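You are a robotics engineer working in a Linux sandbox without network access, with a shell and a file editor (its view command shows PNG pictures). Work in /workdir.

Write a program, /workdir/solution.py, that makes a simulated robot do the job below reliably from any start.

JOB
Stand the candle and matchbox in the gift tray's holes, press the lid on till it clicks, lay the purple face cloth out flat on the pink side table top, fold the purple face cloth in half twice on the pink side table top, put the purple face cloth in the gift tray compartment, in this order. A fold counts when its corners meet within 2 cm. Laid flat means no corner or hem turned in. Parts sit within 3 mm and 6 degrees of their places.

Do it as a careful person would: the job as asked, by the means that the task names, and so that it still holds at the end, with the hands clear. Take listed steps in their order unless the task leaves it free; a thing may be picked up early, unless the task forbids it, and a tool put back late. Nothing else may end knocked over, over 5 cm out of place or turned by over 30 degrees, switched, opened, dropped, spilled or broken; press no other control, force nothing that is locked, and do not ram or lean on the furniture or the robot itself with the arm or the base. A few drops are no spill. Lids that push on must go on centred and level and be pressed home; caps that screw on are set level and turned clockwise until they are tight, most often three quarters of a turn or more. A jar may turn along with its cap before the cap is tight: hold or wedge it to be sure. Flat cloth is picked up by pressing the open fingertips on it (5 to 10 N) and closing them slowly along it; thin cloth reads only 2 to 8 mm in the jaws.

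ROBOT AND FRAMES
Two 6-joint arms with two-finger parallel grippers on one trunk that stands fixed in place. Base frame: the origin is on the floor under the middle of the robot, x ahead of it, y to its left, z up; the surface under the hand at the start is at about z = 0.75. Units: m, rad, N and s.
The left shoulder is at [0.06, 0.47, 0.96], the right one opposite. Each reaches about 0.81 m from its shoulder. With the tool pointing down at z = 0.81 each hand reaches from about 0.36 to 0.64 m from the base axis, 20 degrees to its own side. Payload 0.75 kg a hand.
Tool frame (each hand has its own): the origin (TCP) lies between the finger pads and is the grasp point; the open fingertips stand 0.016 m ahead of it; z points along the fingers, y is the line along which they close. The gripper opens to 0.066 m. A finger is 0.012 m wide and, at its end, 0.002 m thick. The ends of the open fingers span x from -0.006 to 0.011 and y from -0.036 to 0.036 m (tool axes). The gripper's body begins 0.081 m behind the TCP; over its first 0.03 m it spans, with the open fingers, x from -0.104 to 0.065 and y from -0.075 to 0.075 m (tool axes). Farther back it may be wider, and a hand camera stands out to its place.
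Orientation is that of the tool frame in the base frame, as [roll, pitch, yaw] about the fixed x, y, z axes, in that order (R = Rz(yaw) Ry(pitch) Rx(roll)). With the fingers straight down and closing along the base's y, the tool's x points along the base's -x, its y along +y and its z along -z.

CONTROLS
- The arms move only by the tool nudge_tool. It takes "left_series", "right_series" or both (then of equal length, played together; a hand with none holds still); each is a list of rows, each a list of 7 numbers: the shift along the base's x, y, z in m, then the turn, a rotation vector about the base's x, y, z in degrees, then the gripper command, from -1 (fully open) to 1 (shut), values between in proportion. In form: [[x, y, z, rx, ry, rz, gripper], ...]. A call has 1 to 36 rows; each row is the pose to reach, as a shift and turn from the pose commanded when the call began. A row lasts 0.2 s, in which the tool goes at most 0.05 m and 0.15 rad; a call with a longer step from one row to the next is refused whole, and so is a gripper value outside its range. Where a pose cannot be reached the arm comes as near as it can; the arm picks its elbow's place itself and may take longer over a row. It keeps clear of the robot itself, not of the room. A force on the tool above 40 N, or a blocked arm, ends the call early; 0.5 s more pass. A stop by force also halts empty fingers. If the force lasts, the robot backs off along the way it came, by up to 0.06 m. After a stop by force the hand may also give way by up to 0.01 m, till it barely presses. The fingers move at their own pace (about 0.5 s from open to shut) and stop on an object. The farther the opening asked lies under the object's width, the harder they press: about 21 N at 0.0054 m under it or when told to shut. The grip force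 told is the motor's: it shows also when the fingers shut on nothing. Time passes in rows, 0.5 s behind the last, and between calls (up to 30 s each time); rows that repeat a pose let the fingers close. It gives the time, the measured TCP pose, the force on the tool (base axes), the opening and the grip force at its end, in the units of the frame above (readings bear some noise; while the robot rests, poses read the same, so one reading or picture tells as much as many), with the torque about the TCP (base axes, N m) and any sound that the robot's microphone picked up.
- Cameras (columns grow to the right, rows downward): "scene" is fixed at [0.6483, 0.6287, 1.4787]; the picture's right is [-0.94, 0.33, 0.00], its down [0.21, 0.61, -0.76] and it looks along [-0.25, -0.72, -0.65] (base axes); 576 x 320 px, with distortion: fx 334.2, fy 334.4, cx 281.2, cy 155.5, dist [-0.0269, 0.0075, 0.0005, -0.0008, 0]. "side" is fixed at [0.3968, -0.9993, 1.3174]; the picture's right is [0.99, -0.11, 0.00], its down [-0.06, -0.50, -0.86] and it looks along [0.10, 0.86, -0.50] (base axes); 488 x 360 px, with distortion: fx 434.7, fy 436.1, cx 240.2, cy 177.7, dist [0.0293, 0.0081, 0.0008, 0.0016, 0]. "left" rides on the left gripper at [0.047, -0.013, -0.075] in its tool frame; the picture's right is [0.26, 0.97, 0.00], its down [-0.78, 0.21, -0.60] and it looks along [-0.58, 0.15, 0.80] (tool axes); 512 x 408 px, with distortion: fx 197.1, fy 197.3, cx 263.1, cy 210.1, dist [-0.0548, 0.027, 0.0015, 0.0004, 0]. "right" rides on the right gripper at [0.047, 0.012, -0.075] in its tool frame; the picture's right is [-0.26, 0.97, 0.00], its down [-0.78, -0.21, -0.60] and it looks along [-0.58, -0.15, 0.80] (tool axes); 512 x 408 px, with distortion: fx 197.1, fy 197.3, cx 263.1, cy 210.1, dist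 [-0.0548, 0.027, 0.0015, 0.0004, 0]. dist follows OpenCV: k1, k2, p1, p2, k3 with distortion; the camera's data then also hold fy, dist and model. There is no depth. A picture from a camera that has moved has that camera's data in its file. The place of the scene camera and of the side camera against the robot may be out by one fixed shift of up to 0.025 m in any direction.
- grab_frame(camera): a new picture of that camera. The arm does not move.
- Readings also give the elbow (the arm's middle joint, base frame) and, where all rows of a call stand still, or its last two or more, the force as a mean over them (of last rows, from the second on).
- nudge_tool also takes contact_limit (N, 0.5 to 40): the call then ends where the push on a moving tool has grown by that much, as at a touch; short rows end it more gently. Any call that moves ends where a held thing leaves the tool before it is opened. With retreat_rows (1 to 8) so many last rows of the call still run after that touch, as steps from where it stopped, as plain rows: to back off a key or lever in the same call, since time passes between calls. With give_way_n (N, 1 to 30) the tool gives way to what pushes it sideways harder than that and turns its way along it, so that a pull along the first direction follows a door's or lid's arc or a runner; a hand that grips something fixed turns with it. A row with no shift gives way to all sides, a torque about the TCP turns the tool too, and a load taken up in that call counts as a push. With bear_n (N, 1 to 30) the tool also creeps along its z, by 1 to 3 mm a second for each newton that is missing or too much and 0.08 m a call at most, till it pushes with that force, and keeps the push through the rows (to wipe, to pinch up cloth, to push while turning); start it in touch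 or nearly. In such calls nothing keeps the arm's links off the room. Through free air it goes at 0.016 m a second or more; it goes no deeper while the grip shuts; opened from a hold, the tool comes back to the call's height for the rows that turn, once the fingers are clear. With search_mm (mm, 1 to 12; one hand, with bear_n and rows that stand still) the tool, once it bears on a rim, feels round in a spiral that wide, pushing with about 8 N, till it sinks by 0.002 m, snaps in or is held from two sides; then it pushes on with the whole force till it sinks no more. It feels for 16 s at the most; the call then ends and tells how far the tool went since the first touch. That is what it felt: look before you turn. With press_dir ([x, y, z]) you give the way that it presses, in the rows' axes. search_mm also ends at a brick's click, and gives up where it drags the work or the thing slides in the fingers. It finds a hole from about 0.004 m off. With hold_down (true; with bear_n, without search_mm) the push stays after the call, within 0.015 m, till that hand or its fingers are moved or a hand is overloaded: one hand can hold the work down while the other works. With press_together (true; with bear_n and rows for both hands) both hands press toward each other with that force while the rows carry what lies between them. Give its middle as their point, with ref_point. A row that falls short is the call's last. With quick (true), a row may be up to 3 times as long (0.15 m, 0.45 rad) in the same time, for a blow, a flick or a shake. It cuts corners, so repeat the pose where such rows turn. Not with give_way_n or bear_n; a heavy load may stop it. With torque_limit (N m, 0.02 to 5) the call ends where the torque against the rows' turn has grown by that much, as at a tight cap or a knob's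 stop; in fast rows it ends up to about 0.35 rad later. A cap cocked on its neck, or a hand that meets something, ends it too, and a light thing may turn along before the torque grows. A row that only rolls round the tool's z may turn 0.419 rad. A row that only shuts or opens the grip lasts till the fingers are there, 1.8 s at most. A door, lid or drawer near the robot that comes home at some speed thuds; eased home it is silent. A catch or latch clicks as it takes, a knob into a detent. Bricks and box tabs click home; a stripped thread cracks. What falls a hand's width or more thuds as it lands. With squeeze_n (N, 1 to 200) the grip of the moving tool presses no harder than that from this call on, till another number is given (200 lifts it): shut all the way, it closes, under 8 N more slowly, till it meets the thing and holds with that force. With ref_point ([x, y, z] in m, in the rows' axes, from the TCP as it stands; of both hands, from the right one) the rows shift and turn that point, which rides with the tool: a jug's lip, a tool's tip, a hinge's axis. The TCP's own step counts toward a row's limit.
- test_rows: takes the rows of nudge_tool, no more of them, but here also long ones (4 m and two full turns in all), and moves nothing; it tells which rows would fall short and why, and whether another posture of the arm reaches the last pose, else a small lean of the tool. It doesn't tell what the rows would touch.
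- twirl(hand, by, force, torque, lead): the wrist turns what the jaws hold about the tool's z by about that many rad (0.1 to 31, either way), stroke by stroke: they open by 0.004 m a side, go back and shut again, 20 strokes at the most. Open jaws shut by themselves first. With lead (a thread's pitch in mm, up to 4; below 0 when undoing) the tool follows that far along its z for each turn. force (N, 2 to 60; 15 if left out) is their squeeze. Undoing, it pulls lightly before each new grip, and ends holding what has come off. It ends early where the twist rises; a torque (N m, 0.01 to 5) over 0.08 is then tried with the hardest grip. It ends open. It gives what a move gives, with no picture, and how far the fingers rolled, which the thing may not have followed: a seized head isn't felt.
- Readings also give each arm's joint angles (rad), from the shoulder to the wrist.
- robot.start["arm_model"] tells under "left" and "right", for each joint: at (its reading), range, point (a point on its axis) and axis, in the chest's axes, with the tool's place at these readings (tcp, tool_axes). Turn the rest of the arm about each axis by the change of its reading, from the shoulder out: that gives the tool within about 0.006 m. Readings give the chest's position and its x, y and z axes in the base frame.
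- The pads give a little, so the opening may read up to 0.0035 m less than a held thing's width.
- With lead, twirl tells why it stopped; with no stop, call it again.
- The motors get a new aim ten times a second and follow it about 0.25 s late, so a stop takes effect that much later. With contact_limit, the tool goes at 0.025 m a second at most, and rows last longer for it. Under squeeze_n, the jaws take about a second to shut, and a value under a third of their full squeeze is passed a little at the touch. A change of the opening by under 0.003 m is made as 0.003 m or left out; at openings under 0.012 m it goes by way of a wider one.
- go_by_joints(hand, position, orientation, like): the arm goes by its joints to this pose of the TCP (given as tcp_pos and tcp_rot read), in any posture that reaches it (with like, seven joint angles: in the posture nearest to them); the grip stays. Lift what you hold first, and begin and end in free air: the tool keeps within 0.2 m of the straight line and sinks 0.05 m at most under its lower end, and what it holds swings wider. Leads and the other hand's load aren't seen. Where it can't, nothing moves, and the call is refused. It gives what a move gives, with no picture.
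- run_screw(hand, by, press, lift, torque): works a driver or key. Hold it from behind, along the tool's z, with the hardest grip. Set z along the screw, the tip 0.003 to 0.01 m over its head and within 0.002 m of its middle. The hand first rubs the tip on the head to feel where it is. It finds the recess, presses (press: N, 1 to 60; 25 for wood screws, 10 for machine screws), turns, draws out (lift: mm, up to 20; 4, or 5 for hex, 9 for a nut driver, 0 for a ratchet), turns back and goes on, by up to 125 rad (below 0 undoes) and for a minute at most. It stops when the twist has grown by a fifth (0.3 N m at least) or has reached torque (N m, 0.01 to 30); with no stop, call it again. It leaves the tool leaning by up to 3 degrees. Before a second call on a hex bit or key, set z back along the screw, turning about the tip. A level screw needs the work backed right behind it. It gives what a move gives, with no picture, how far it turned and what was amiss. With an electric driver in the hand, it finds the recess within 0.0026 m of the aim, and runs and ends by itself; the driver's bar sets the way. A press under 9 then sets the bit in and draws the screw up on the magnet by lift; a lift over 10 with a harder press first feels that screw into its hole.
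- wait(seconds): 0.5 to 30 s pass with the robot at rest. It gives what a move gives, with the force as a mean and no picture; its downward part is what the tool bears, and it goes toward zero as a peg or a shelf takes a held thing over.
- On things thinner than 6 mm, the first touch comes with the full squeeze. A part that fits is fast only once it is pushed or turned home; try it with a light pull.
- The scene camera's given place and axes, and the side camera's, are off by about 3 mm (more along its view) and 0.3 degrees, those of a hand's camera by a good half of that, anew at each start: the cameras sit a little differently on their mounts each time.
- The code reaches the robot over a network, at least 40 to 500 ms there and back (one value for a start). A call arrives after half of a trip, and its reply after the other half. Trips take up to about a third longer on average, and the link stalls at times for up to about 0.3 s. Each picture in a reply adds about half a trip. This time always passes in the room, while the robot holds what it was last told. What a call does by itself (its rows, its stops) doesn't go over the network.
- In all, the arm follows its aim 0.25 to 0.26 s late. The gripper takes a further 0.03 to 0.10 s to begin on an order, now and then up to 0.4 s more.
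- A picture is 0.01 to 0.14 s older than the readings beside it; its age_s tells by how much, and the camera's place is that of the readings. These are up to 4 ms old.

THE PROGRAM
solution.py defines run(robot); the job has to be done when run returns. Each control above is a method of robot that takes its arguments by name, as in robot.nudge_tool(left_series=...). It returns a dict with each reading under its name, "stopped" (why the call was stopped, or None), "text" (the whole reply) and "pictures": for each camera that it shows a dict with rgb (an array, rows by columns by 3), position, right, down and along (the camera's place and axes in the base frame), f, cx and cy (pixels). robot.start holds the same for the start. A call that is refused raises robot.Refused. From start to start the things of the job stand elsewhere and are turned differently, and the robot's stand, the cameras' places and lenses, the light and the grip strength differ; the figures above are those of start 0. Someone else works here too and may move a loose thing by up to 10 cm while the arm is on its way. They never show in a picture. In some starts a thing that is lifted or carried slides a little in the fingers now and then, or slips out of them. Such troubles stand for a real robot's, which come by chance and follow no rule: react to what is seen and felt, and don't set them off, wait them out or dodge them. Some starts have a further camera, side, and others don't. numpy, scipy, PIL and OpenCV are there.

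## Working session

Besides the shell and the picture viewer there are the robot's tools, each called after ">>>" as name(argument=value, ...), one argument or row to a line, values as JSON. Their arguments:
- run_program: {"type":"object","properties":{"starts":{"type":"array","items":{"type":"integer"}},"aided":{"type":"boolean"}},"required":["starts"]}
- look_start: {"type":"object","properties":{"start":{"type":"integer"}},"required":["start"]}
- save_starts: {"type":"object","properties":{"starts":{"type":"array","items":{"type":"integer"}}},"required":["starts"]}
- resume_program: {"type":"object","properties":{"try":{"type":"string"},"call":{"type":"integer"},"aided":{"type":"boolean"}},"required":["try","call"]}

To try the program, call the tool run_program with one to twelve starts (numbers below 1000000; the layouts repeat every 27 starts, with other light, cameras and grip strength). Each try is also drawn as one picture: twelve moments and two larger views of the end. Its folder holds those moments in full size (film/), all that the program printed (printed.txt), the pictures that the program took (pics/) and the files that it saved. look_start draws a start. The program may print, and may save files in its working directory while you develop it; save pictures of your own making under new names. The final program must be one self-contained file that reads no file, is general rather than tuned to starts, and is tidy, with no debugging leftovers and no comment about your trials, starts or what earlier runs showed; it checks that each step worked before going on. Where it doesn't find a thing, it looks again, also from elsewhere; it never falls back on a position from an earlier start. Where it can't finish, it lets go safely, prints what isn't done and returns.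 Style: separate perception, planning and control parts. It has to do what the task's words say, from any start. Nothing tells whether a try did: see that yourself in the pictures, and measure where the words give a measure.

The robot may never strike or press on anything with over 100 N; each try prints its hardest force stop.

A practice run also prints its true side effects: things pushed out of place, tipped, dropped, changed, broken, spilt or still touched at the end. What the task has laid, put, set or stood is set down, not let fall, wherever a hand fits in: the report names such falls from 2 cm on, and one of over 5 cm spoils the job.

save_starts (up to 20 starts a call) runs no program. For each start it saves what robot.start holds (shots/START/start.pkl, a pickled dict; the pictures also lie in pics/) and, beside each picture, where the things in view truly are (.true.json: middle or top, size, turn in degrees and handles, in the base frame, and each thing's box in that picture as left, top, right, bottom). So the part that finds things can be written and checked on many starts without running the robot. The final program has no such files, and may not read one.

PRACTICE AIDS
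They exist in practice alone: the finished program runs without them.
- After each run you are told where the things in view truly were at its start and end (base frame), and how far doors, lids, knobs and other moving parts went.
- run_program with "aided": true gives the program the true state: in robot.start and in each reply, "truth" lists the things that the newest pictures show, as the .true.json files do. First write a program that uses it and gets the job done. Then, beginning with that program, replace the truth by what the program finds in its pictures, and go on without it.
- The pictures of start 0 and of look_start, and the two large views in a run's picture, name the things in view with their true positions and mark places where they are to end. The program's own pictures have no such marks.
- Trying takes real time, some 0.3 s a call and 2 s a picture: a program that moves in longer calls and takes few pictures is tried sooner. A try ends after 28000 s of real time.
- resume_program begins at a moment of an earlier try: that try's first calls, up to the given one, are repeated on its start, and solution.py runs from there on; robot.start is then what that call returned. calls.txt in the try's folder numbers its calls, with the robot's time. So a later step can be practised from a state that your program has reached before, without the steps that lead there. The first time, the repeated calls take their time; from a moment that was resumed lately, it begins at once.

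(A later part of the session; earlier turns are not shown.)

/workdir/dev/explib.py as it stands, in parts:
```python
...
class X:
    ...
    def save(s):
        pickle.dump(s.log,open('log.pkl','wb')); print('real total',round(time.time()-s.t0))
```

```bash
cd /workdir; grep -n "" runs/037_start120/trace.txt | sed -n '200,400p' | cut -c1-230 | awk 'NR>20' | head -150
```

```text
220:PINCH [7.6,7.2]
221:  #150 t243.0 l n2 [ 3.2 -3.5 40.6] g1.00 -> [0.3151, 0.268, 0.8006] F[-0.7, -0.2, -2.2] w0.0057 3.8 | r n2 [ 1.6  3.4 43.8] g1.00 -> [0.3157, 0.0115, 0.7844] F[-0.2, 1.0, -2.6] w0.0053 5.1   
222:  #151 t246.9 l n15 [183.4   5.8   3.3] g1.00 -> [0.4987, 0.2723, 0.8046] F[-5.0, 1.7, 0.3] w0.0057 3.5 | r n15 [178.6   0.7   4.9] g1.00 -> [0.4984, 0.019, 0.8085] F[-0.8, 0.2, 1.1] w0.0049 5.4   
223:  #152 grab_frame {'camera': 'right'}
224:  #153 grab_frame {'camera': 'left'}
225:  #154 t249.3 l n3 [ 19.5   2.2 -24. ] g1.00 -> [0.5253, 0.2747, 0.784] F[0.0, -0.6, 2.0] w0.0057 3.8 | r n3 [ 22.9   1.  -32.8] g1.00 -> [0.5211, 0.0213, 0.7767] F[0.7, 1.6, 2.3] w0.0049 5.2   
226:  #155 t250.3 r n1 [4.2 1.  5.3] g1.00 -> [0.5214, 0.0202, 0.775] F[-7.3, -6.4, 2.1] w0.0049 4.8   
227:  #156 t251.4 r n1 [ 5.   3.9 18.8] g1.00 -> [0.5235, 0.0211, 0.7778] F[-1.4, -0.8, -1.7] w0.0049 5.1   
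228:SETTLED [-0.1,-0.9,-0.5,-3.7,-1.8,2] [0.6,0.1,1.5,-6.7,-5.2,-2.2]
229:  #157 t253.4 l n6 [0. 0. 0.] g1.00 -> [0.5259, 0.2739, 0.7714] F[-2.2, 1.9, 8.1] w0.0057 4.4 | r n6 [0. 0. 0.] g1.00 -> [0.5267, 0.0238, 0.7758] F[-7.8, -8.0, 2.2] w0.0049 4.8 {'bear_n': 4, 'press_dir': [0, 0, -1]}  
230:  #158 t255.0 l n4 [31.1  0.6  2.5] g-0.58 -> [0.5517, 0.2704, 0.7732] F[-7.0, 1.4, 6.6] w0.0524 0.3 | r n4 [28.6 -2.6 12.1] g-0.58 -> [0.5547, 0.0243, 0.7829] F[-9.0, -8.9, 2.8] w0.0524 0.1 {'bear_n': 4, 'press_dir': [0, 0, -
231:  #159 t256.0 l n1 [0. 0. 0.] g-0.58 -> [0.552, 0.2704, 0.7732] F[-6.6, 0.9, 6.4] w0.0524 0.6 | r n1 [0. 0. 0.] g-0.58 -> [0.5551, 0.0244, 0.783] F[-10.2, -8.7, 2.3] w0.0524 0.1   
232:  #160 t257.8 l n4 [ 2.5 -2.1 78.7] g-0.58 -> [0.5535, 0.2724, 0.8309] F[-0.6, -1.8, -1.8] w0.0521 0.0 | r n4 [ 1.7  1.9 81.2] g-0.58 -> [0.5551, 0.0212, 0.8399] F[3.1, 4.8, -2.8] w0.0524 0.1   
233:  #161 t261.0 l n12 [-104.4 -110.2  247. ] g-1.00 -> [0.4579, 0.16, 1.0949] F[-5.3, 6.3, -4.0] w0.0661 0.1 | r n12 [-185.4 -237.4  115.2] g-0.58 -> [0.3817, -0.2105, 0.9837] F[5.3, 3.8, 0.6] w0.0524 0.1   
234:  #162 grab_frame {'camera': 'left'}
235:SURVEY 2 1 0.5 0.772 [293,58,282,321,284,321,287,49] [280,139,269,136] 7.2
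236:R first  [6,9] [-2,0]
237:  #163 t264.5 l n10 [  27.9 -134.9 -232. ] g-0.70 -> [0.4799, 0.0288, 0.86] F[-5.8, 7.4, 0.1] w0.0559 0.1 | r n10 [ -7.2  -0.5 -19.6] g-0.58 -> [0.3726, -0.211, 0.9629] F[4.8, 4.3, 0.8] w0.0524 0.1   
238:  #164 grab_frame {'camera': 'left'}
239:  #165 t268.0 l n10 [ 11.   -2.2 -91.4] g-0.70 -> [0.4898, 0.0238, 0.7704] F[-5.7, 8.3, 3.5] w0.0559 0.0   
240:  #166 t269.6 l n4 [0. 0. 0.] g-0.70 -> [0.4912, 0.0229, 0.7695] F[-5.8, 5.8, 8.2] w0.0562 0.3 {'bear_n': 7, 'press_dir': [0, 0, -1]}  
241:  #167 t271.4 l n4 [-1.1 33.6  0. ] g1.00 -> [0.4901, 0.0469, 0.7713] F[3.9, -7.3, 6.6] w0.008 21.0 {'bear_n': 7, 'press_dir': [0, 0, -1]}  
242:  #168 t272.4 l n1 [0. 0. 0.] g1.00 -> [0.4901, 0.047, 0.7713] F[4.7, -7.8, 7.6] w0.008 20.4   
243:PINCH [8]
244:  #169 t273.7 l n2 [ 1.8 -3.1 44.5] g1.00 -> [0.4869, 0.0561, 0.788] F[5.7, -7.1, -1.8] w0.0065 16.7   
245:  #170 t277.3 l n14 [ -5.4 176.7  25.5] g1.00 -> [0.4854, 0.2298, 0.8235] F[6.0, -2.7, -2.0] w0.0065 16.4   
246:  #171 grab_frame {'camera': 'left'}
247:  #172 t279.2 l n3 [ -5.1  21.2 -43.5] g1.00 -> [0.4824, 0.2492, 0.795] F[0.6, -1.0, 2.4] w0.0065 16.8   
248:  #173 t280.4 l n1 [ 5.1 -2.7  0.5] g1.00 -> [0.4835, 0.2494, 0.7915] F[-3.8, 1.5, 2.5] w0.0065 16.8   
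249:SETTLED [-0.4,-0.2,0,3,2.7,-2.6]
250:  #174 t282.4 l n6 [0. 0. 0.] g1.00 -> [0.4858, 0.2499, 0.7816] F[-2.5, 2.3, 5.5] w0.0065 16.9 {'bear_n': 4, 'press_dir': [0, 0, -1]}  
251:  #175 t284.1 l n4 [-1.4 34.7 -1.4] g-0.76 -> [0.4871, 0.2738, 0.7754] F[1.8, -4.1, 4.5] w0.0589 1.5 {'bear_n': 4, 'press_dir': [0, 0, -1]}  
252:  #176 t285.1 l n1 [0. 0. 0.] g-0.76 -> [0.4871, 0.2738, 0.7754] F[1.4, -4.1, 3.9] w0.0589 1.5   
253:  #177 t286.7 l n4 [ 2.3 -3.3 77.8] g-0.76 -> [0.4836, 0.2831, 0.837] F[-0.2, -0.3, -2.0] w0.0585 0.1   
254:  #178 t289.1 l n8 [-21.8 -61.2 243.1] g-1.00 -> [0.4712, 0.2188, 1.0906] F[-7.4, 3.3, -4.5] w0.0661 0.1 | r n8 [ 4.4  2.6 -4.2] g-0.58 -> [0.3718, -0.2114, 0.9605] F[-4.0, -3.2, -0.6] w0.0524 0.1   
255:  #179 grab_frame {'camera': 'left'}
256:SURVEY 4 1 0.26 0.788 [284,329,284,324,283,324,281,315] [134,136,143,134] 5.5
257:R second  [1,5,-2,-10,1,0] 15
258:  #180 t292.5 l n9 [  14.9    5.1 -273.2] g-1.00 -> [0.4809, 0.2234, 0.8221] F[0.7, -0.6, 2.2] w0.0661 0.1 | r n9 [ 1.6 -0.5 13.5] g-0.58 -> [0.3741, -0.2101, 0.9664] F[2.5, 1.5, -2.1] w0.0524 0.1   
259:  #181 t294.5 l n6 [  5.8  -8.7 -39.5] g-1.00 -> [0.4879, 0.2173, 0.7833] F[-0.3, 0.4, 2.6] w0.0661 0.1   
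260:  #182 t296.1 l n4 [0. 0. 0.] g-1.00 -> [0.4876, 0.2171, 0.7812] F[-2.5, 1.4, 6.0] w0.0661 0.1 {'bear_n': 3, 'press_dir': [0, 0, -1]}  
261:  #183 t299.4 l n12 [   6.5 -138.6    0. ] g-1.00 -> [0.4984, 0.0846, 0.7802] F[-6.0, 6.9, 5.6] w0.0657 0.1 {'bear_n': 3, 'press_dir': [0, 0, -1]}  
262:  #184 t301.2 l n4 [ 1.6 -1.7 79.5] g-1.00 -> [0.4938, 0.08, 0.8368] F[4.7, -3.7, -1.8] w0.0661 0.1   
263:  #185 t303.8 l n9 [-55.6  41.9 248.3] g-1.00 -> [0.4477, 0.1166, 1.0916] F[0.1, 0.8, -2.4] w0.0661 0.1 | r n9 [ -4.2  -5.1 -18.5] g-0.58 -> [0.3727, -0.215, 0.96] F[1.0, -0.3, 1.3] w0.0524 0.1   
264:  #186 grab_frame {'camera': 'left'}
265:SURVEY 4 1 0.27 0.789 [297,194,297,189,296,189,294,179] [133,139,142,133] 4.2
266:TOP top [4,142,3]
267:  #187 go_by_joints {'hand': 'left', 'position': [0.500015943882577, 0.20834920150889574, 0.9211082668904002], 'orientation': [3.1108398648254827, 1.186846335984777, 2.763289950518935], 'like': [0.6560665804811782, 0.291624723
268:  #188 t310.0 l n5 [   5.5    3.6 -107.7] g-1.00 -> [0.4984, 0.2139, 0.805] F[-2.8, 1.4, 3.2] w0.0661 0.1   
269:  #189 grab_frame {'camera': 'left'}
270:  #190 t312.1 l n4 [27.2 19.8 -2. ] g-1.00 -> [0.5267, 0.2334, 0.8028] F[-4.1, 1.3, 3.0] w0.0661 0.1   
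271:  #191 grab_frame {'camera': 'left'}
272:  #192 t314.4 l n4 [29.3 11.8  4.5] g-1.00 -> [0.5551, 0.2435, 0.8075] F[-4.2, 0.3, 2.3] w0.0661 0.1   
273:  #193 grab_frame {'camera': 'left'}
274:  #194 t317.1 l n7 [  1.6  -0.7 134. ] g-1.00 -> [0.5582, 0.2424, 0.9264] F[0.3, -0.4, -3.5] w0.0661 0.0   
275:  #195 go_by_joints {'hand': 'left', 'position': [0.4473461514209665, 0.116504188668667, 1.0920254459133174], 'orientation': [-3.100429648664727, 0.15948737790967105, 2.3724256937012433], 'like': [0.7336971738101713, 0.5758097
276:R est 12.5 14.3 true 15
277:  #196 t322.7 l n3 [ 0.1 10.5  7.6] g-1.00 -> [0.449, 0.123, 1.0808] F[8.2, -7.9, 3.9] w0.0661 0.0 | r n3 [ 2.6 10.  20.7] g-0.58 -> [0.3767, -0.211, 0.9681] F[1.3, 0.9, -1.7] w0.0524 0.0   
278:  #197 grab_frame {'camera': 'left'}
279:SURVEY 1 1 0.27 0.789 [297,194,297,189,296,189,294,179] [139,146,149,141] 6.1
280:  #198 t327.0 l n10 [ 109.5  -98.6 -231.2] g-0.45 -> [0.5554, 0.0315, 0.8592] F[-2.3, 3.7, 2.4] w0.0479 0.1 | r n10 [-5.1 -3.4 -8.6] g-0.58 -> [0.3719, -0.2093, 0.9653] F[4.6, 2.2, -0.1] w0.0524 0.0   
281:  #199 grab_frame {'camera': 'left'}
282:  #200 t330.4 l n10 [ 22.3   4.2 -87.7] g-0.45 -> [0.5735, 0.034, 0.7702] F[-4.8, 6.2, 4.7] w0.0479 0.1   
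283:  #201 t332.0 l n4 [0. 0. 0.] g-0.45 -> [0.5758, 0.0335, 0.7668] F[-6.5, 6.5, 6.9] w0.0483 0.6 {'bear_n': 7, 'press_dir': [0, 0, -1]}  
284:  #202 t333.6 l n4 [ 2.1 28.7  0. ] g1.00 -> [0.5765, 0.0515, 0.7665] F[7.8, -8.9, 4.9] w0.0038 8.9 {'bear_n': 7, 'press_dir': [0, 0, -1]}  
285:  #203 t334.6 l n1 [0. 0. 0.] g1.00 -> [0.5764, 0.0517, 0.7665] F[6.2, -9.1, 4.4] w0.0038 8.5   
286:PINCH [3.8]
287:  #204 t336.3 l n2 [-0.8  0.2 39.5] g1.00 -> [0.5727, 0.0647, 0.7809] F[5.0, -5.8, -3.3] w0.0023 20.8   
288:  #205 t340.5 l n22 [-54.7 208.6 319. ] g1.00 -> [0.558, 0.1687, 1.1982] F[-3.6, 1.9, -3.3] w0.0019 21.2   left hand out of reach, approached as far as the arm can: row 16 (row 16: the arm is stretched; short by 0.01 m and 0.0
289:  #206 t345.7 l n22 [-239.  -128.5 -407.9] g1.00 -> [0.3097, 0.0524, 0.7951] F[-2.4, 5.0, 0.3] w0.0015 20.8   
290:  #207 t347.4 l n1 [0. 0. 0.] g-0.36 -> [0.3098, 0.0512, 0.7948] F[-2.4, 4.3, 0.1] w0.0448 0.1   
291:  #208 t349.3 l n5 [ 0.  -1.1 82.1] g-0.36 -> [0.3112, 0.0499, 0.8598] F[0.7, -0.4, -2.0] w0.0448 0.0   
292:  #209 t351.9 l n9 [106.1 124.3 220.6] g-1.00 -> [0.421, 0.1686, 1.0944] F[-6.2, 4.7, -3.8] w0.0657 0.0 | r n9 [ 6.9 -2.2 -6.4] g-0.58 -> [0.3742, -0.2125, 0.962] F[-5.0, -3.1, -0.6] w0.0524 0.1   
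293:  #210 grab_frame {'camera': 'left'}
294:  #211 t354.8 l n7 [-165.6  -40.1  -56.4] g-1.00 -> [0.2593, 0.1242, 1.0362] F[3.7, -4.9, 1.7] w0.0657 0.1   
295:  #212 grab_frame {'camera': 'left'}
296:SURVEY 1 2 0.19 0.818 [90,191,106,181,116,169,72,187] [91,124,168,109] 16.4
297:  #213 t358.4 l n8 [ 113.6    4.6 -176. ] g-0.45 -> [0.3666, 0.1322, 0.8697] F[-1.3, -0.2, 1.8] w0.0479 0.0 | r n8 [-5.1 -0.1  6.9] g-0.58 -> [0.3743, -0.2123, 0.9636] F[5.0, 2.9, -0.3] w0.0524 0.0   
298:  #214 grab_frame {'camera': 'left'}
299:  #215 t361.9 l n11 [   7.5   -5.9 -100. ] g-0.45 -> [0.3753, 0.1271, 0.7777] F[-1.4, 1.2, 14.4] w0.0486 1.0   
300:  #216 t363.5 l n4 [0. 0. 0.] g-0.45 -> [0.3747, 0.1277, 0.7782] F[1.9, -3.2, 8.9] w0.0479 0.3 {'bear_n': 7, 'press_dir': [0, 0, -1]}  
301:  #217 t365.1 l n4 [-28.5   4.1   0. ] g1.00 -> [0.3534, 0.1336, 0.7785] F[4.8, -3.0, 8.8] w0.0065 3.6 {'bear_n': 7, 'press_dir': [0, 0, -1]}  
302:  #218 t366.1 l n1 [0. 0. 0.] g1.00 -> [0.3531, 0.1337, 0.7785] F[5.6, -2.9, 7.5] w0.0065 2.9   
303:PINCH [6.5]
304:  #219 t367.4 l n2 [ 2.4 -3.4 42.4] g1.00 -> [0.3447, 0.1366, 0.8056] F[3.3, -3.1, -2.3] w0.0057 1.7   
305:  #220 t372.7 l n22 [170.1 140.3 291.8] g1.00 -> [0.5178, 0.2692, 1.1075] F[0.4, 0.6, 1.2] w0.003 21.3   
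306:  #221 t376.9 l n17 [-197.6 -230.1 -318.4] g1.00 -> [0.3176, 0.0494, 0.7863] F[-4.0, 5.0, 1.2] w0.0023 20.9   
307:  #222 t378.6 l n1 [0. 0. 0.] g-0.36 -> [0.3178, 0.0486, 0.786] F[-0.7, -0.4, -0.3] w0.0448 0.0   
308:  #223 t380.4 l n5 [ 0.7 -2.1 82.2] g-0.36 -> [0.3196, 0.0427, 0.8554] F[0.3, 0.5, -2.4] w0.0448 0.1   
309:  #224 t383.0 l n9 [ 97.6 131.8 225. ] g-1.00 -> [0.4193, 0.1679, 1.0942] F[-6.1, 4.7, -3.6] w0.0657 0.0 | r n9 [ 5.6  1.6 -6. ] g-0.58 -> [0.3744, -0.2115, 0.9624] F[-4.9, -3.9, -0.2] w0.0524 0.0   
310:  #225 grab_frame {'camera': 'left'}
311:  #226 t385.6 l n6 [-148.1   -4.8  -56.4] g-1.00 -> [0.2717, 0.1652, 1.0336] F[2.7, -5.0, 1.6] w0.0657 0.0   
312:  #227 grab_frame {'camera': 'left'}
313:SURVEY 1 2 0.53 0.785 [283,168,28,74,46,93,278,232] [147,275,147,273] 20.4
314:  #228 t390.8 l n18 [ 272.1  -28.3 -170.3] g-0.45 -> [0.5382, 0.1354, 0.8632] F[-8.8, 5.9, -0.3] w0.0479 0.2 | r n18 [ -69.7  251.3 -100.2] g-0.45 -> [0.309, 0.0371, 0.8622] F[-2.2, -3.9, 0.7] w0.0475 0.1   
315:  #229 grab_frame {'camera': 'right'}
316:  #230 grab_frame {'camera': 'left'}
317:  #231 t394.7 l n10 [ -2.6  -1.1 -98.7] g-0.45 -> [0.5403, 0.1392, 0.7704] F[1.3, -0.6, 2.8] w0.0479 0.1 | r n10 [ -3.4   5.6 -93.5] g-0.45 -> [0.3061, 0.0448, 0.7731] F[0.2, -1.2, 4.3] w0.0475 0.1   
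318:  #232 t396.4 l n4 [0. 0. 0.] g-0.45 -> [0.5406, 0.1388, 0.7692] F[-4.3, 4.7, 9.5] w0.0483 1.7 | r n4 [0. 0. 0.] g-0.45 -> [0.307, 0.0469, 0.7716] F[0.0, -0.4, 6.9] w0.0471 0.0 {'bear_n': 7, 'press_dir': [0, 0, -1]}  
319:  #233 t398.0 l n4 [-26.1  12.1   0. ] g1.00 -> [0.5189, 0.1486, 0.7693] F[7.7, -4.5, 8.0] w0.0049 5.6 | r n4 [20.1 20.6  0. ] g1.00 -> [0.3208, 0.0681, 0.7715] F[-5.9, -9.4, 11.0] w0.0084 9.7 {'bear_n': 7, 'press_dir': [0, 0,
320:  #234 t399.0 l n1 [0. 0. 0.] g1.00 -> [0.5187, 0.1487, 0.7693] F[7.4, -4.9, 7.3] w0.0049 5.5 | r n1 [0. 0. 0.] g1.00 -> [0.321, 0.0683, 0.7715] F[-5.0, -9.5, 10.1] w0.0084 9.6   
321:PINCH [8.4,4.9]
322:  #235 t400.3 l n2 [ 2.8 -2.2 44.1] g1.00 -> [0.5109, 0.1526, 0.7885] F[-0.4, 0.1, -3.1] w0.0042 4.5 | r n2 [ 1.8  2.7 44.5] g1.00 -> [0.3188, 0.0631, 0.7854] F[1.0, 1.7, -2.8] w0.0049 2.3   
323:  #236 t405.8 l n22 [-79.5  69.  267.4] g1.00 -> [0.4419, 0.2135, 1.0675] F[6.1, -3.6, 0.8] w0.0042 3.4 | r n22 [ 65.  -46.1 265.8] g1.00 -> [0.3914, 0.0267, 1.064] F[-0.1, -1.2, -1.1] w0.0046 2.2   
324:  #237 t408.2 l n8 [-33.7  15.6  19.6] g1.00 -> [0.4072, 0.2288, 1.0887] F[5.1, -3.6, 2.8] w0.0042 3.6 | r n8 [21.4 -6.9 21.7] g1.00 -> [0.4114, 0.0219, 1.0747] F[-2.2, -1.6, -3.2] w0.0046 2.5   
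325:  #238 t409.6 l n3 [ 2.5 13.6  0.1] g1.00 -> [0.4074, 0.2386, 1.0896] F[5.2, -5.4, 2.0] w0.0042 3.4   
326:  #239 t411.0 l n3 [-0.2 11.8 -0. ] g1.00 -> [0.4068, 0.2489, 1.0906] F[5.3, -5.8, 2.2] w0.0042 3.9   
327:  #240 t412.5 l n3 [-0.2 11.8 -0. ] g1.00 -> [0.4078, 0.261, 1.09] F[5.5, -4.0, 2.3] w0.0042 3.8   
328:  #241 t413.9 l n3 [-0.1 11.8 -0. ] g1.00 -> [0.4064, 0.2713, 1.0906] F[5.5, -5.0, 2.3] w0.0042 3.7   
329:  #242 t415.4 l n3 [-0.2 11.8 -0. ] g1.00 -> [0.4061, 0.2829, 1.0913] F[4.7, -5.2, 1.7] w0.0038 3.2   
330:  #243 t416.8 l n3 [-0.2 11.8 -0. ] g1.00 -> [0.4049, 0.2925, 1.0919] F[5.2, -6.9, 1.3] w0.0038 3.3   
331:  #244 t418.2 l n3 [-0.2 11.8 -0. ] g1.00 -> [0.4053, 0.3066, 1.0921] F[4.7, -4.7, 1.9] w0.0038 2.5   
332:  #245 t420.3 l n3 [-0.1 11.8 -0. ] g1.00 -> [0.4074, 0.3237, 1.0924] F[2.9, -1.3, 1.9] w0.0023 21.0  STOP stopped in row 3 (right hand): the held thing left the tool; the commanded pose is now the measured one stopped in row 
333:STRETCH 291.0
334:LOST
335:  #246 t421.5 r n1 [0. 0. 0.] g-0.36 -> [0.4134, 0.0204, 1.0809] F[0.0, -0.5, 0.5] w0.0452 0.1   
336:  #247 t425.5 r n16 [ -41.7 -233.6 -125. ] g-0.36 -> [0.3691, -0.2104, 0.9595] F[5.4, 5.3, 0.8] w0.0452 0.0   
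337:  #248 t430.8 l n22 [  46.9 -127.6 -121.4] g1.00 -> [0.4564, 0.2022, 0.9649] F[7.8, -4.1, 0.1] w0.0023 21.1   
338:  #249 t433.6 l n10 [-133.1 -164.  -187.4] g1.00 -> [0.3258, 0.0455, 0.7847] F[-1.8, 6.2, 3.1] w0.0023 20.2   
339:  #250 t434.9 l n1 [0. 0. 0.] g-0.36 -> [0.3204, 0.0417, 0.7828] F[-3.4, 5.8, 1.4] w0.0445 0.0   
340:  #251 t436.7 l n5 [ 0.4 -2.2 82.4] g-0.36 -> [0.3185, 0.0377, 0.8516] F[-0.2, -0.3, -2.5] w0.0445 0.1   
341:  #252 t439.3 l n9 [ 98.6 136.7 228.8] g-1.00 -> [0.4192, 0.1664, 1.0929] F[-6.0, 5.2, -4.2] w0.0657 0.0 | r n9 [4.2 0.6 5.1] g-0.36 -> [0.3727, -0.2125, 0.9634] F[2.7, 2.8, -0.5] w0.0452 0.1   
342:  #253 grab_frame {'camera': 'left'}
343:SURVEY 1 1 0.24 0.818 [68,108,267,268,103,220,208,283] [81,178,122,158] 44.1
344:  #254 t444.1 l n15 [ 109.7   56.3 -228.5] g-0.45 -> [0.5284, 0.2236, 0.867] F[-1.4, 2.0, 1.5] w0.0475 0.0 | r n15 [ -21.3  279.1 -107.6] g-0.45 -> [0.3539, 0.0592, 0.8602] F[-2.9, -4.2, 0.6] w0.0483 0.1   
345:  #255 grab_frame {'camera': 'right'}
346:  #256 grab_frame {'camera': 'left'}
347:  #257 t448.3 l n11 [  2.2  -5.5 -97.5] g-0.45 -> [0.5306, 0.2208, 0.772] F[0.6, -0.1, 2.3] w0.0475 0.0 | r n11 [  4.    7.6 -86.8] g-0.45 -> [0.3586, 0.0688, 0.78] F[-5.3, -7.9, 8.3] w0.0479 0.1   
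348:  #258 t449.9 l n4 [0. 0. 0.] g-0.45 -> [0.5302, 0.2203, 0.7662] F[-5.8, 3.2, 11.6] w0.0475 0.1 | r n4 [0. 0. 0.] g-0.45 -> [0.359, 0.0699, 0.7795] F[-5.3, -8.2, 8.7] w0.0479 0.0 {'bear_n': 7, 'press_dir': [0, 0, -1]}  
349:  #259 t452.2 l n4 [-19.6 -21.1   0. ] g1.00 -> [0.519, 0.2058, 0.7665] F[7.3, -0.4, 4.4] w0.0 15.9 | r n4 [25.2 13.9  0. ] g1.00 -> [0.3763, 0.0891, 0.7799] F[-7.3, -7.5, 8.9] w0.0118 19.8 {'bear_n': 7, 'press_dir': [0, 0, -1
350:  #260 t453.3 l n1 [0. 0. 0.] g1.00 -> [0.5189, 0.2058, 0.7665] F[6.9, -0.4, 4.4] w0.0 15.4 | r n1 [0. 0. 0.] g1.00 -> [0.3764, 0.0892, 0.7799] F[-6.0, -8.2, 9.6] w0.0118 19.5   
351:PINCH [11.8,0]
352:  #261 t454.6 l n2 [ 3.2 -2.2 43.6] g1.00 -> [0.5074, 0.2003, 0.7898] F[3.7, -2.0, -2.9] w0.0 15.9 | r n2 [ 1.9  2.2 45. ] g1.00 -> [0.3774, 0.0828, 0.7934] F[9.2, 11.1, -4.0] w0.011 18.6   
353:  #262 t456.0 l n1 [0. 0. 0.] g-0.36 -> [0.5063, 0.2005, 0.7925] F[-0.5, -0.1, -3.1] w0.0456 0.0 | r n1 [0. 0. 0.] g-0.36 -> [0.3778, 0.0824, 0.7962] F[7.8, 9.8, -2.8] w0.0452 0.1   
354:  #263 t457.8 l n5 [-1.  -0.3 70.3] g-0.36 -> [0.5073, 0.1986, 0.8583] F[1.0, 0.3, -2.3] w0.0456 0.0 | r n5 [ 10.6 -26.5  57.8] g-0.36 -> [0.3894, 0.0617, 0.8535] F[8.8, 10.7, -1.6] w0.0452 0.0   
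355:NOLIFT
356:  #264 t461.6 l n15 [-75.6 -28.  220.9] g-1.00 -> [0.4392, 0.1666, 1.0967] F[-6.7, 5.8, -5.1] w0.0661 0.1 | r n15 [ -17.6 -275.6  108.7] g-0.36 -> [0.3778, -0.2117, 0.9782] F[4.9, 4.1, 0.5] w0.0452 0.0   
357:  #265 grab_frame {'camera': 'left'}
358:SURVEY 1 1 0.3 0.848 [114,261,226,51,81,213,138,174] [237,128,160,149] 49.6
359:  #266 t466.4 l n13 [ -45.5   55.4 -230.4] g-0.45 -> [0.3899, 0.2193, 0.8705] F[-0.3, 0.3, 1.3] w0.0479 0.1 | r n13 [ 108.3  228.7 -125.1] g-0.45 -> [0.482, 0.0117, 0.8535] F[-5.8, -6.8, 0.6] w0.0483 0.0   
360:  #267 grab_frame {'camera': 'right'}
361:  #268 grab_frame {'camera': 'left'}
362:  #269 t470.5 l n11 [  8.8  -2.3 -99.5] g-0.45 -> [0.3991, 0.2177, 0.7734] F[1.5, -0.6, 3.3] w0.0479 0.1 | r n11 [ 10.9   1.  -85.3] g-0.45 -> [0.4927, 0.0152, 0.7733] F[0.0, 1.3, 2.8] w0.0483 0.0   
363:  #270 t472.2 l n4 [0. 0. 0.] g-0.45 -> [0.4004, 0.2168, 0.7712] F[-1.0, 0.6, 9.7] w0.0475 0.1 | r n4 [0. 0. 0.] g-0.45 -> [0.4944, 0.0169, 0.7706] F[-1.8, -1.8, 6.9] w0.0483 0.0 {'bear_n': 7, 'press_dir': [0, 0, -1]}  
364:  #271 t474.3 l n4 [ 15.4 -24.4   0. ] g1.00 -> [0.4167, 0.1981, 0.7718] F[-2.1, 2.8, 10.2] w0.0027 21.1 | r n4 [-23.6  16.6   0. ] g1.00 -> [0.4885, 0.0231, 0.7702] F[7.4, 3.9, 9.7] w0.0046 4.0 {'bear_n': 7, 'press_dir': [0, 
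365:  #272 t475.3 l n1 [0. 0. 0.] g1.00 -> [0.417, 0.1977, 0.7717] F[-1.5, 2.2, 10.6] w0.0027 21.0 | r n1 [0. 0. 0.] g1.00 -> [0.4883, 0.0232, 0.7702] F[6.6, 4.0, 8.3] w0.0046 4.0   
366:PINCH [4.6,2.7]
367:  #273 t476.5 l n2 [ 3.1 -2.9 42.4] g1.00 -> [0.4129, 0.1997, 0.7949] F[-0.6, 0.2, -2.9] w0.0027 20.9 | r n2 [ 2.3  2.5 45.5] g1.00 -> [0.4707, 0.028, 0.7842] F[7.5, 8.2, -2.8] w0.0034 1.9   
368:  #274 t479.8 l n12 [ -5.6   1.9 282.8] g1.00 -> [0.4131, 0.196, 1.0866] F[-4.2, 4.6, -2.9] w0.0027 20.5 | r n12 [-64.8  -2.1 296.6] g1.00 -> [0.416, 0.035, 1.078] F[0.3, -1.0, -3.1] w0.0034 2.4   
369:  #275 t481.3 l n3 [-1.8 16.9  5.8] g1.00 -> [0.4124, 0.2045, 1.0887] F[5.5, -3.9, 1.5] w0.0027 21.6   
```

View /workdir/runs/037_start120/film.png

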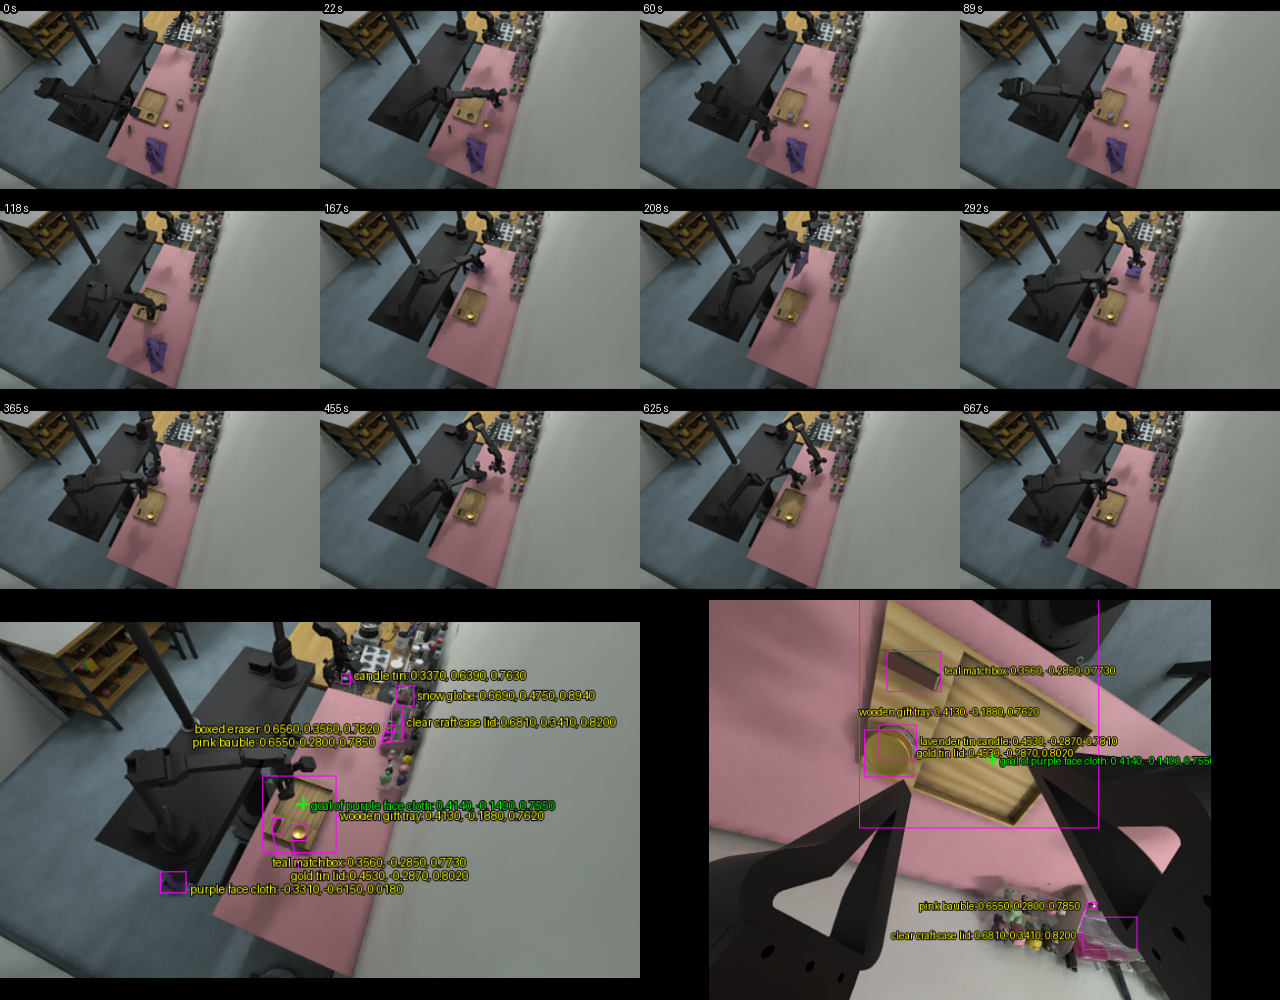

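```bash
cd /workdir; sed -n '369,425p' runs/037_start120/trace.txt | cut -c1-250 | grep -v grab_frame | tail -42; ls runs/037_start120/pics | tail -32 | grep png | tr '\n' ' '; cat runs/037_start120/printed.txt | tail -5
```

```text
  #280 t492.4 l n22 [  75.5  -19.6 -300.5] g1.00 -> [0.479, 0.2305, 0.7932] F[-4.4, -0.6, 0.7] w0.0027 21.2 | r n22 [  77.3  -16.4 -308.7] g1.00 -> [0.4762, 0.0198, 0.79] F[-7.0, -5.8, 0.5] w0.0027 21.0   
  #281 t494.0 l n4 [ 61.3   2.3 -10.8] g1.00 -> [0.5362, 0.2343, 0.7837] F[-3.7, 0.3, 1.3] w0.0027 21.1 | r n4 [ 62.3   2.2 -12.4] g1.00 -> [0.5363, 0.0212, 0.7764] F[-8.5, -6.1, 0.8] w0.0027 20.8   
  #282 t496.7 l n1 [0. 0. 0.] g-0.36 -> [0.5365, 0.2332, 0.7834] F[-2.8, 1.6, 1.1] w0.0448 0.0 | r n1 [0. 0. 0.] g-0.36 -> [0.5362, 0.0234, 0.7766] F[4.7, 5.7, -0.8] w0.0448 0.1   
  #283 t498.6 l n5 [ 1.9  2.4 81.8] g-0.36 -> [0.5419, 0.2432, 0.8485] F[-0.9, -0.6, -2.0] w0.0448 0.1 | r n5 [ -8.8 -19.5  72.3] g-0.36 -> [0.5373, -0.0055, 0.8328] F[5.7, 6.0, -2.0] w0.0448 0.1   
  #284 t501.7 l n11 [-134.8 -101.5  230.5] g-1.00 -> [0.415, 0.1437, 1.096] F[-6.4, 5.7, -4.2] w0.0661 0.0 | r n11 [-165.4 -207.7  129.1] g-0.36 -> [0.3752, -0.2062, 0.9811] F[5.3, 4.3, 0.3] w0.0448 0.1   
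SURVEY 1 1 0.53 0.819 [349,199,289,46,137,197,130,241] [168,192,236,208] 26.5
  #286 t506.4 l n10 [ 192.5   74.6 -235. ] g-0.45 -> [0.601, 0.2158, 0.8623] F[0.5, 0.0, 1.4] w0.0479 0.0 | r n10 [ 180.   219.4 -131.3] g-0.45 -> [0.5531, 0.0028, 0.8416] F[-8.5, -9.1, 0.8] w0.0479 0.0   
  #289 t510.3 l n10 [ 13.8  -3.8 -89.2] g-0.45 -> [0.6141, 0.2119, 0.7729] F[-4.5, 1.9, 3.7] w0.0479 0.0 | r n10 [  9.    7.6 -70.5] g-0.45 -> [0.5618, 0.0103, 0.7741] F[-7.2, -9.3, 2.7] w0.0479 0.1   
  #290 t511.9 l n4 [0. 0. 0.] g-0.45 -> [0.6167, 0.211, 0.7719] F[-5.7, 2.8, 7.5] w0.0479 0.0 | r n4 [0. 0. 0.] g-0.45 -> [0.5643, 0.0132, 0.7695] F[-7.5, -9.4, 6.5] w0.0475 0.0 {'bear_n': 7, 'press_dir': [0, 0, -1]}  
  #291 t514.0 l n4 [ -7.3 -27.9   0. ] g1.00 -> [0.616, 0.1948, 0.7718] F[-5.0, 4.8, 7.4] w0.0065 4.3 | r n4 [-15.9  24.    0. ] g1.00 -> [0.5561, 0.0332, 0.769] F[-6.3, -10.0, 8.1] w0.0046 20.7 {'bear_n': 7, 'press_dir': [0, 0, -1]}  
  #292 t515.1 l n1 [0. 0. 0.] g1.00 -> [0.616, 0.1946, 0.7719] F[-4.4, 5.4, 8.5] w0.0065 4.0 | r n1 [0. 0. 0.] g1.00 -> [0.5561, 0.0334, 0.7691] F[-5.3, -8.8, 6.5] w0.0046 21.0   
PINCH [4.6,6.5]
  #293 t516.4 l n2 [ 3.1 -2.4 45. ] g1.00 -> [0.6073, 0.1908, 0.7876] F[0.1, 0.0, -2.6] w0.0061 4.0 | r n2 [-0.5 -0.1 39.7] g1.00 -> [0.5473, 0.0334, 0.779] F[9.2, 10.2, -3.2] w0.0046 21.6   
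  #294 t520.8 l n17 [-206.5   -3.5  291.6] g1.00 -> [0.4114, 0.1769, 1.0946] F[4.7, -3.4, 2.2] w0.0061 3.5 | r n17 [-138.5   -4.4  307.7] g1.00 -> [0.4165, 0.038, 1.089] F[-0.5, -0.7, -3.6] w0.0046 20.7   
  #295 t522.2 l n3 [ 1.4 13.7  0. ] g1.00 -> [0.4102, 0.1874, 1.095] F[5.4, -5.5, 2.3] w0.0061 3.1   
  #296 t523.6 l n3 [-0.2 11.8  0. ] g1.00 -> [0.4107, 0.1994, 1.0968] F[4.7, -3.7, 2.0] w0.0061 3.5   
  #297 t525.1 l n3 [-0.1 11.8  0. ] g1.00 -> [0.4094, 0.2114, 1.097] F[5.1, -4.3, 1.8] w0.0061 2.9   
  #298 t526.5 l n3 [-0.2 11.8  0. ] g1.00 -> [0.4098, 0.2213, 1.0976] F[4.2, -4.1, 2.7] w0.0061 4.1   
  #299 t527.9 l n3 [-0.1 11.8  0. ] g1.00 -> [0.4093, 0.2292, 1.0969] F[4.2, -6.7, 2.0] w0.0065 4.8   
STRETCH 171.0
  #300 t533.4 l n22 [  74.9  -21.5 -308.6] g1.00 -> [0.4763, 0.2111, 0.7935] F[-4.5, -0.9, 0.8] w0.0065 4.4 | r n22 [  76.1  -19.5 -317.6] g1.00 -> [0.47, 0.0233, 0.7921] F[-7.9, -4.1, 1.5] w0.0046 21.0   
  #301 t535.1 l n4 [ 62.3  -3.3 -11.5] g1.00 -> [0.5376, 0.2098, 0.7814] F[-5.5, 1.0, 1.3] w0.0061 4.1 | r n4 [ 68.8  -0.1 -14. ] g1.00 -> [0.5402, 0.0254, 0.7769] F[-9.1, -7.2, 3.2] w0.0046 21.3   
  #302 t537.2 l n1 [0. 0. 0.] g-0.36 -> [0.5365, 0.21, 0.781] F[-3.5, 2.3, 0.5] w0.0448 0.1 | r n1 [0. 0. 0.] g-0.36 -> [0.5417, 0.027, 0.7758] F[6.6, 7.0, -0.5] w0.0445 0.0   
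  #303 t539.1 l n5 [-2.1  5.  77.1] g-0.36 -> [0.5403, 0.2215, 0.8443] F[4.7, -2.3, -1.6] w0.0448 0.0 | r n5 [ -9.  -18.6  72.7] g-0.36 -> [0.5409, -0.001, 0.8324] F[10.0, 8.2, -1.4] w0.0445 0.0   
  #304 t541.9 l n10 [-128.5  -94.2  239.5] g-1.00 -> [0.4163, 0.1249, 1.0964] F[-7.2, 6.7, -4.8] w0.0661 0.1 | r n10 [-170.3 -212.4  128.9] g-0.36 -> [0.3747, -0.2132, 0.9774] F[3.9, 2.9, -0.5] w0.0445 0.0   
  #306 t544.6 l n6 [ 24.9 -98.4 -76.1] g-1.00 -> [0.4388, 0.0301, 1.0195] F[-6.0, 6.4, -2.7] w0.0661 0.0   
SURVEY 1 2 0.41 0.812 [285,134,318,15,145,24,185,101] [141,157,149,217] 20.6
  #308 t548.3 l n8 [ 131.    76.5 -153.2] g-0.45 -> [0.5699, 0.1084, 0.8635] F[-9.1, 5.6, 0.3] w0.0479 0.1 | r n8 [  0.6   2.7 -23.4] g-0.36 -> [0.3755, -0.2107, 0.9631] F[1.2, 0.6, 2.5] w0.0445 0.0   
  #310 t551.6 l n10 [-20.   -9.3 -93.3] g-0.45 -> [0.5538, 0.0978, 0.7768] F[1.6, -0.2, 3.3] w0.0479 0.1   
  #311 t553.2 l n4 [0. 0. 0.] g-0.45 -> [0.5544, 0.097, 0.7695] F[-4.2, 3.6, 7.5] w0.0479 0.0 {'bear_n': 7, 'press_dir': [0, 0, -1]}  
  #312 t555.0 l n4 [24.6 14.9  0. ] g1.00 -> [0.5647, 0.0947, 0.769] F[-13.2, 6.2, 10.5] w0.0034 7.2 {'bear_n': 7, 'press_dir': [0, 0, -1]}  
  #313 t556.0 l n1 [0. 0. 0.] g1.00 -> [0.5648, 0.0947, 0.7689] F[-1.9, -2.6, 13.2] w0.0038 6.8   
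PINCH [3.8]
  #314 t557.3 l n2 [ 2.7 -1.7 45.1] g1.00 -> [0.568, 0.1111, 0.78] F[1.8, -1.6, -3.2] w0.0034 5.9   
  #315 t560.8 l n22 [-53.5 164.8 314.6] g1.00 -> [0.572, 0.1223, 1.086] F[4.5, -3.6, 2.6] w0.0004 0.0  STOP stopped in row 11 (left hand): the held thing left the tool; the commanded pose is now the measured one stopped in row 11 (left hand): the hel
  #316 t562.1 l n1 [0. 0. 0.] g-0.36 -> [0.572, 0.1223, 1.0859] F[1.6, -0.5, -0.2] w0.0452 0.0   
  #317 t563.8 l n5 [-25.7  13.2  72.4] g-0.36 -> [0.557, 0.1306, 1.1268] F[-3.1, 2.6, -0.9] w0.0452 0.1   left hand out of reach, approached as far as the arm can: row 4 (row 4: the arm is stretched; short by 0.006 m and 0.0 rad)
  #318 t565.6 l n5 [-55.2  39.5 -53.5] g-1.00 -> [0.5021, 0.1649, 1.0653] F[8.8, -6.1, 3.6] w0.0661 0.0 | r n5 [ 2.   1.5 17.4] g-0.36 -> [0.3759, -0.2107, 0.9696] F[-0.1, 0.9, -4.2] w0.0445 0.0   
SURVEY 1 1 0.39 0.799 [273,183,354,86,148,68,170,140] [148,241,142,215] 47.9
  #320 t569.4 l n10 [ 132.3  -43.  -212.7] g-0.45 -> [0.6286, 0.1256, 0.8615] F[2.2, -1.0, 1.7] w0.0479 0.1 | r n10 [  61.1  293.7 -124.6] g-0.45 -> [0.4356, 0.0821, 0.8469] F[-4.8, -9.9, 1.4] w0.0483 0.0   
  #323 t573.4 l n10 [ 10.1  -3.4 -85.5] g-0.45 -> [0.6373, 0.1229, 0.7787] F[1.0, -1.1, 2.1] w0.0479 0.0 | r n10 [ 34.1   6.8 -78.1] g-0.45 -> [0.4686, 0.0901, 0.7727] F[-3.4, -5.8, 2.1] w0.0483 0.1   
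  #324 t575.1 l n4 [0. 0. 0.] g-0.45 -> [0.6391, 0.1222, 0.7746] F[-2.0, 2.0, 6.7] w0.0479 0.0 | r n4 [0. 0. 0.] g-0.45 -> [0.4707, 0.0921, 0.7701] F[-5.5, -7.0, 7.5] w0.0483 0.1 {'bear_n': 7, 'press_dir': [0, 0, -1]}  
364_left.png 366_right.png 367_left.png 388_left.png 390_left.png 392_right.png 393_left.png 403_left.png 404_scene.png 406_right.png 408_right.png 410_right.png 412_right.png 414_right.png 416_right.png 418_left.png Stopped: the cloth was not found. Not done: lay the cloth out and fold it twice; put the cloth in the compartment.
calls 372 real 3413
```

```bash
cd /workdir; ls runs/037_start120/pics | grep png | tail -30 | tr '\n' ' '; python3 - <<'E'
from PIL import Image
import glob
fs=sorted(glob.glob('runs/037_start120/pics/*.png'))
i=[k for k,f in enumerate(fs) if '404_scene' in f][0]
sel=fs[i-8:i+1]
print(sel)
im=Image.new('RGB',(512*3,408*3))
for k,f in enumerate(sel): im.paste(Image.open(f).convert('RGB').resize((512,408)),(512*(k%3),408*(k//3)))
im.save('/tmp/a.png')
E
```

```text
267_right.png 268_left.png 293_left.png 295_right.png 296_left.png 306_left.png 308_right.png 309_left.png 327_left.png 330_right.png 331_left.png 349_left.png 351_left.png 353_left.png 364_left.png 366_right.png 367_left.png 388_left.png 390_left.png 392_right.png 393_left.png 403_left.png 404_scene.png 406_right.png 408_right.png 410_right.png 412_right.png 414_right.png 416_right.png 418_left.png ['runs/037_start120/pics/364_left.png', 'runs/037_start120/pics/366_right.png', 'runs/037_start120/pics/367_left.png', 'runs/037_start120/pics/388_left.png', 'runs/037_start120/pics/390_left.png', 'runs/037_start120/pics/392_right.png', 'runs/037_start120/pics/393_left.png', 'runs/037_start120/pics/403_left.png', 'runs/037_start120/pics/404_scene.png']
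```

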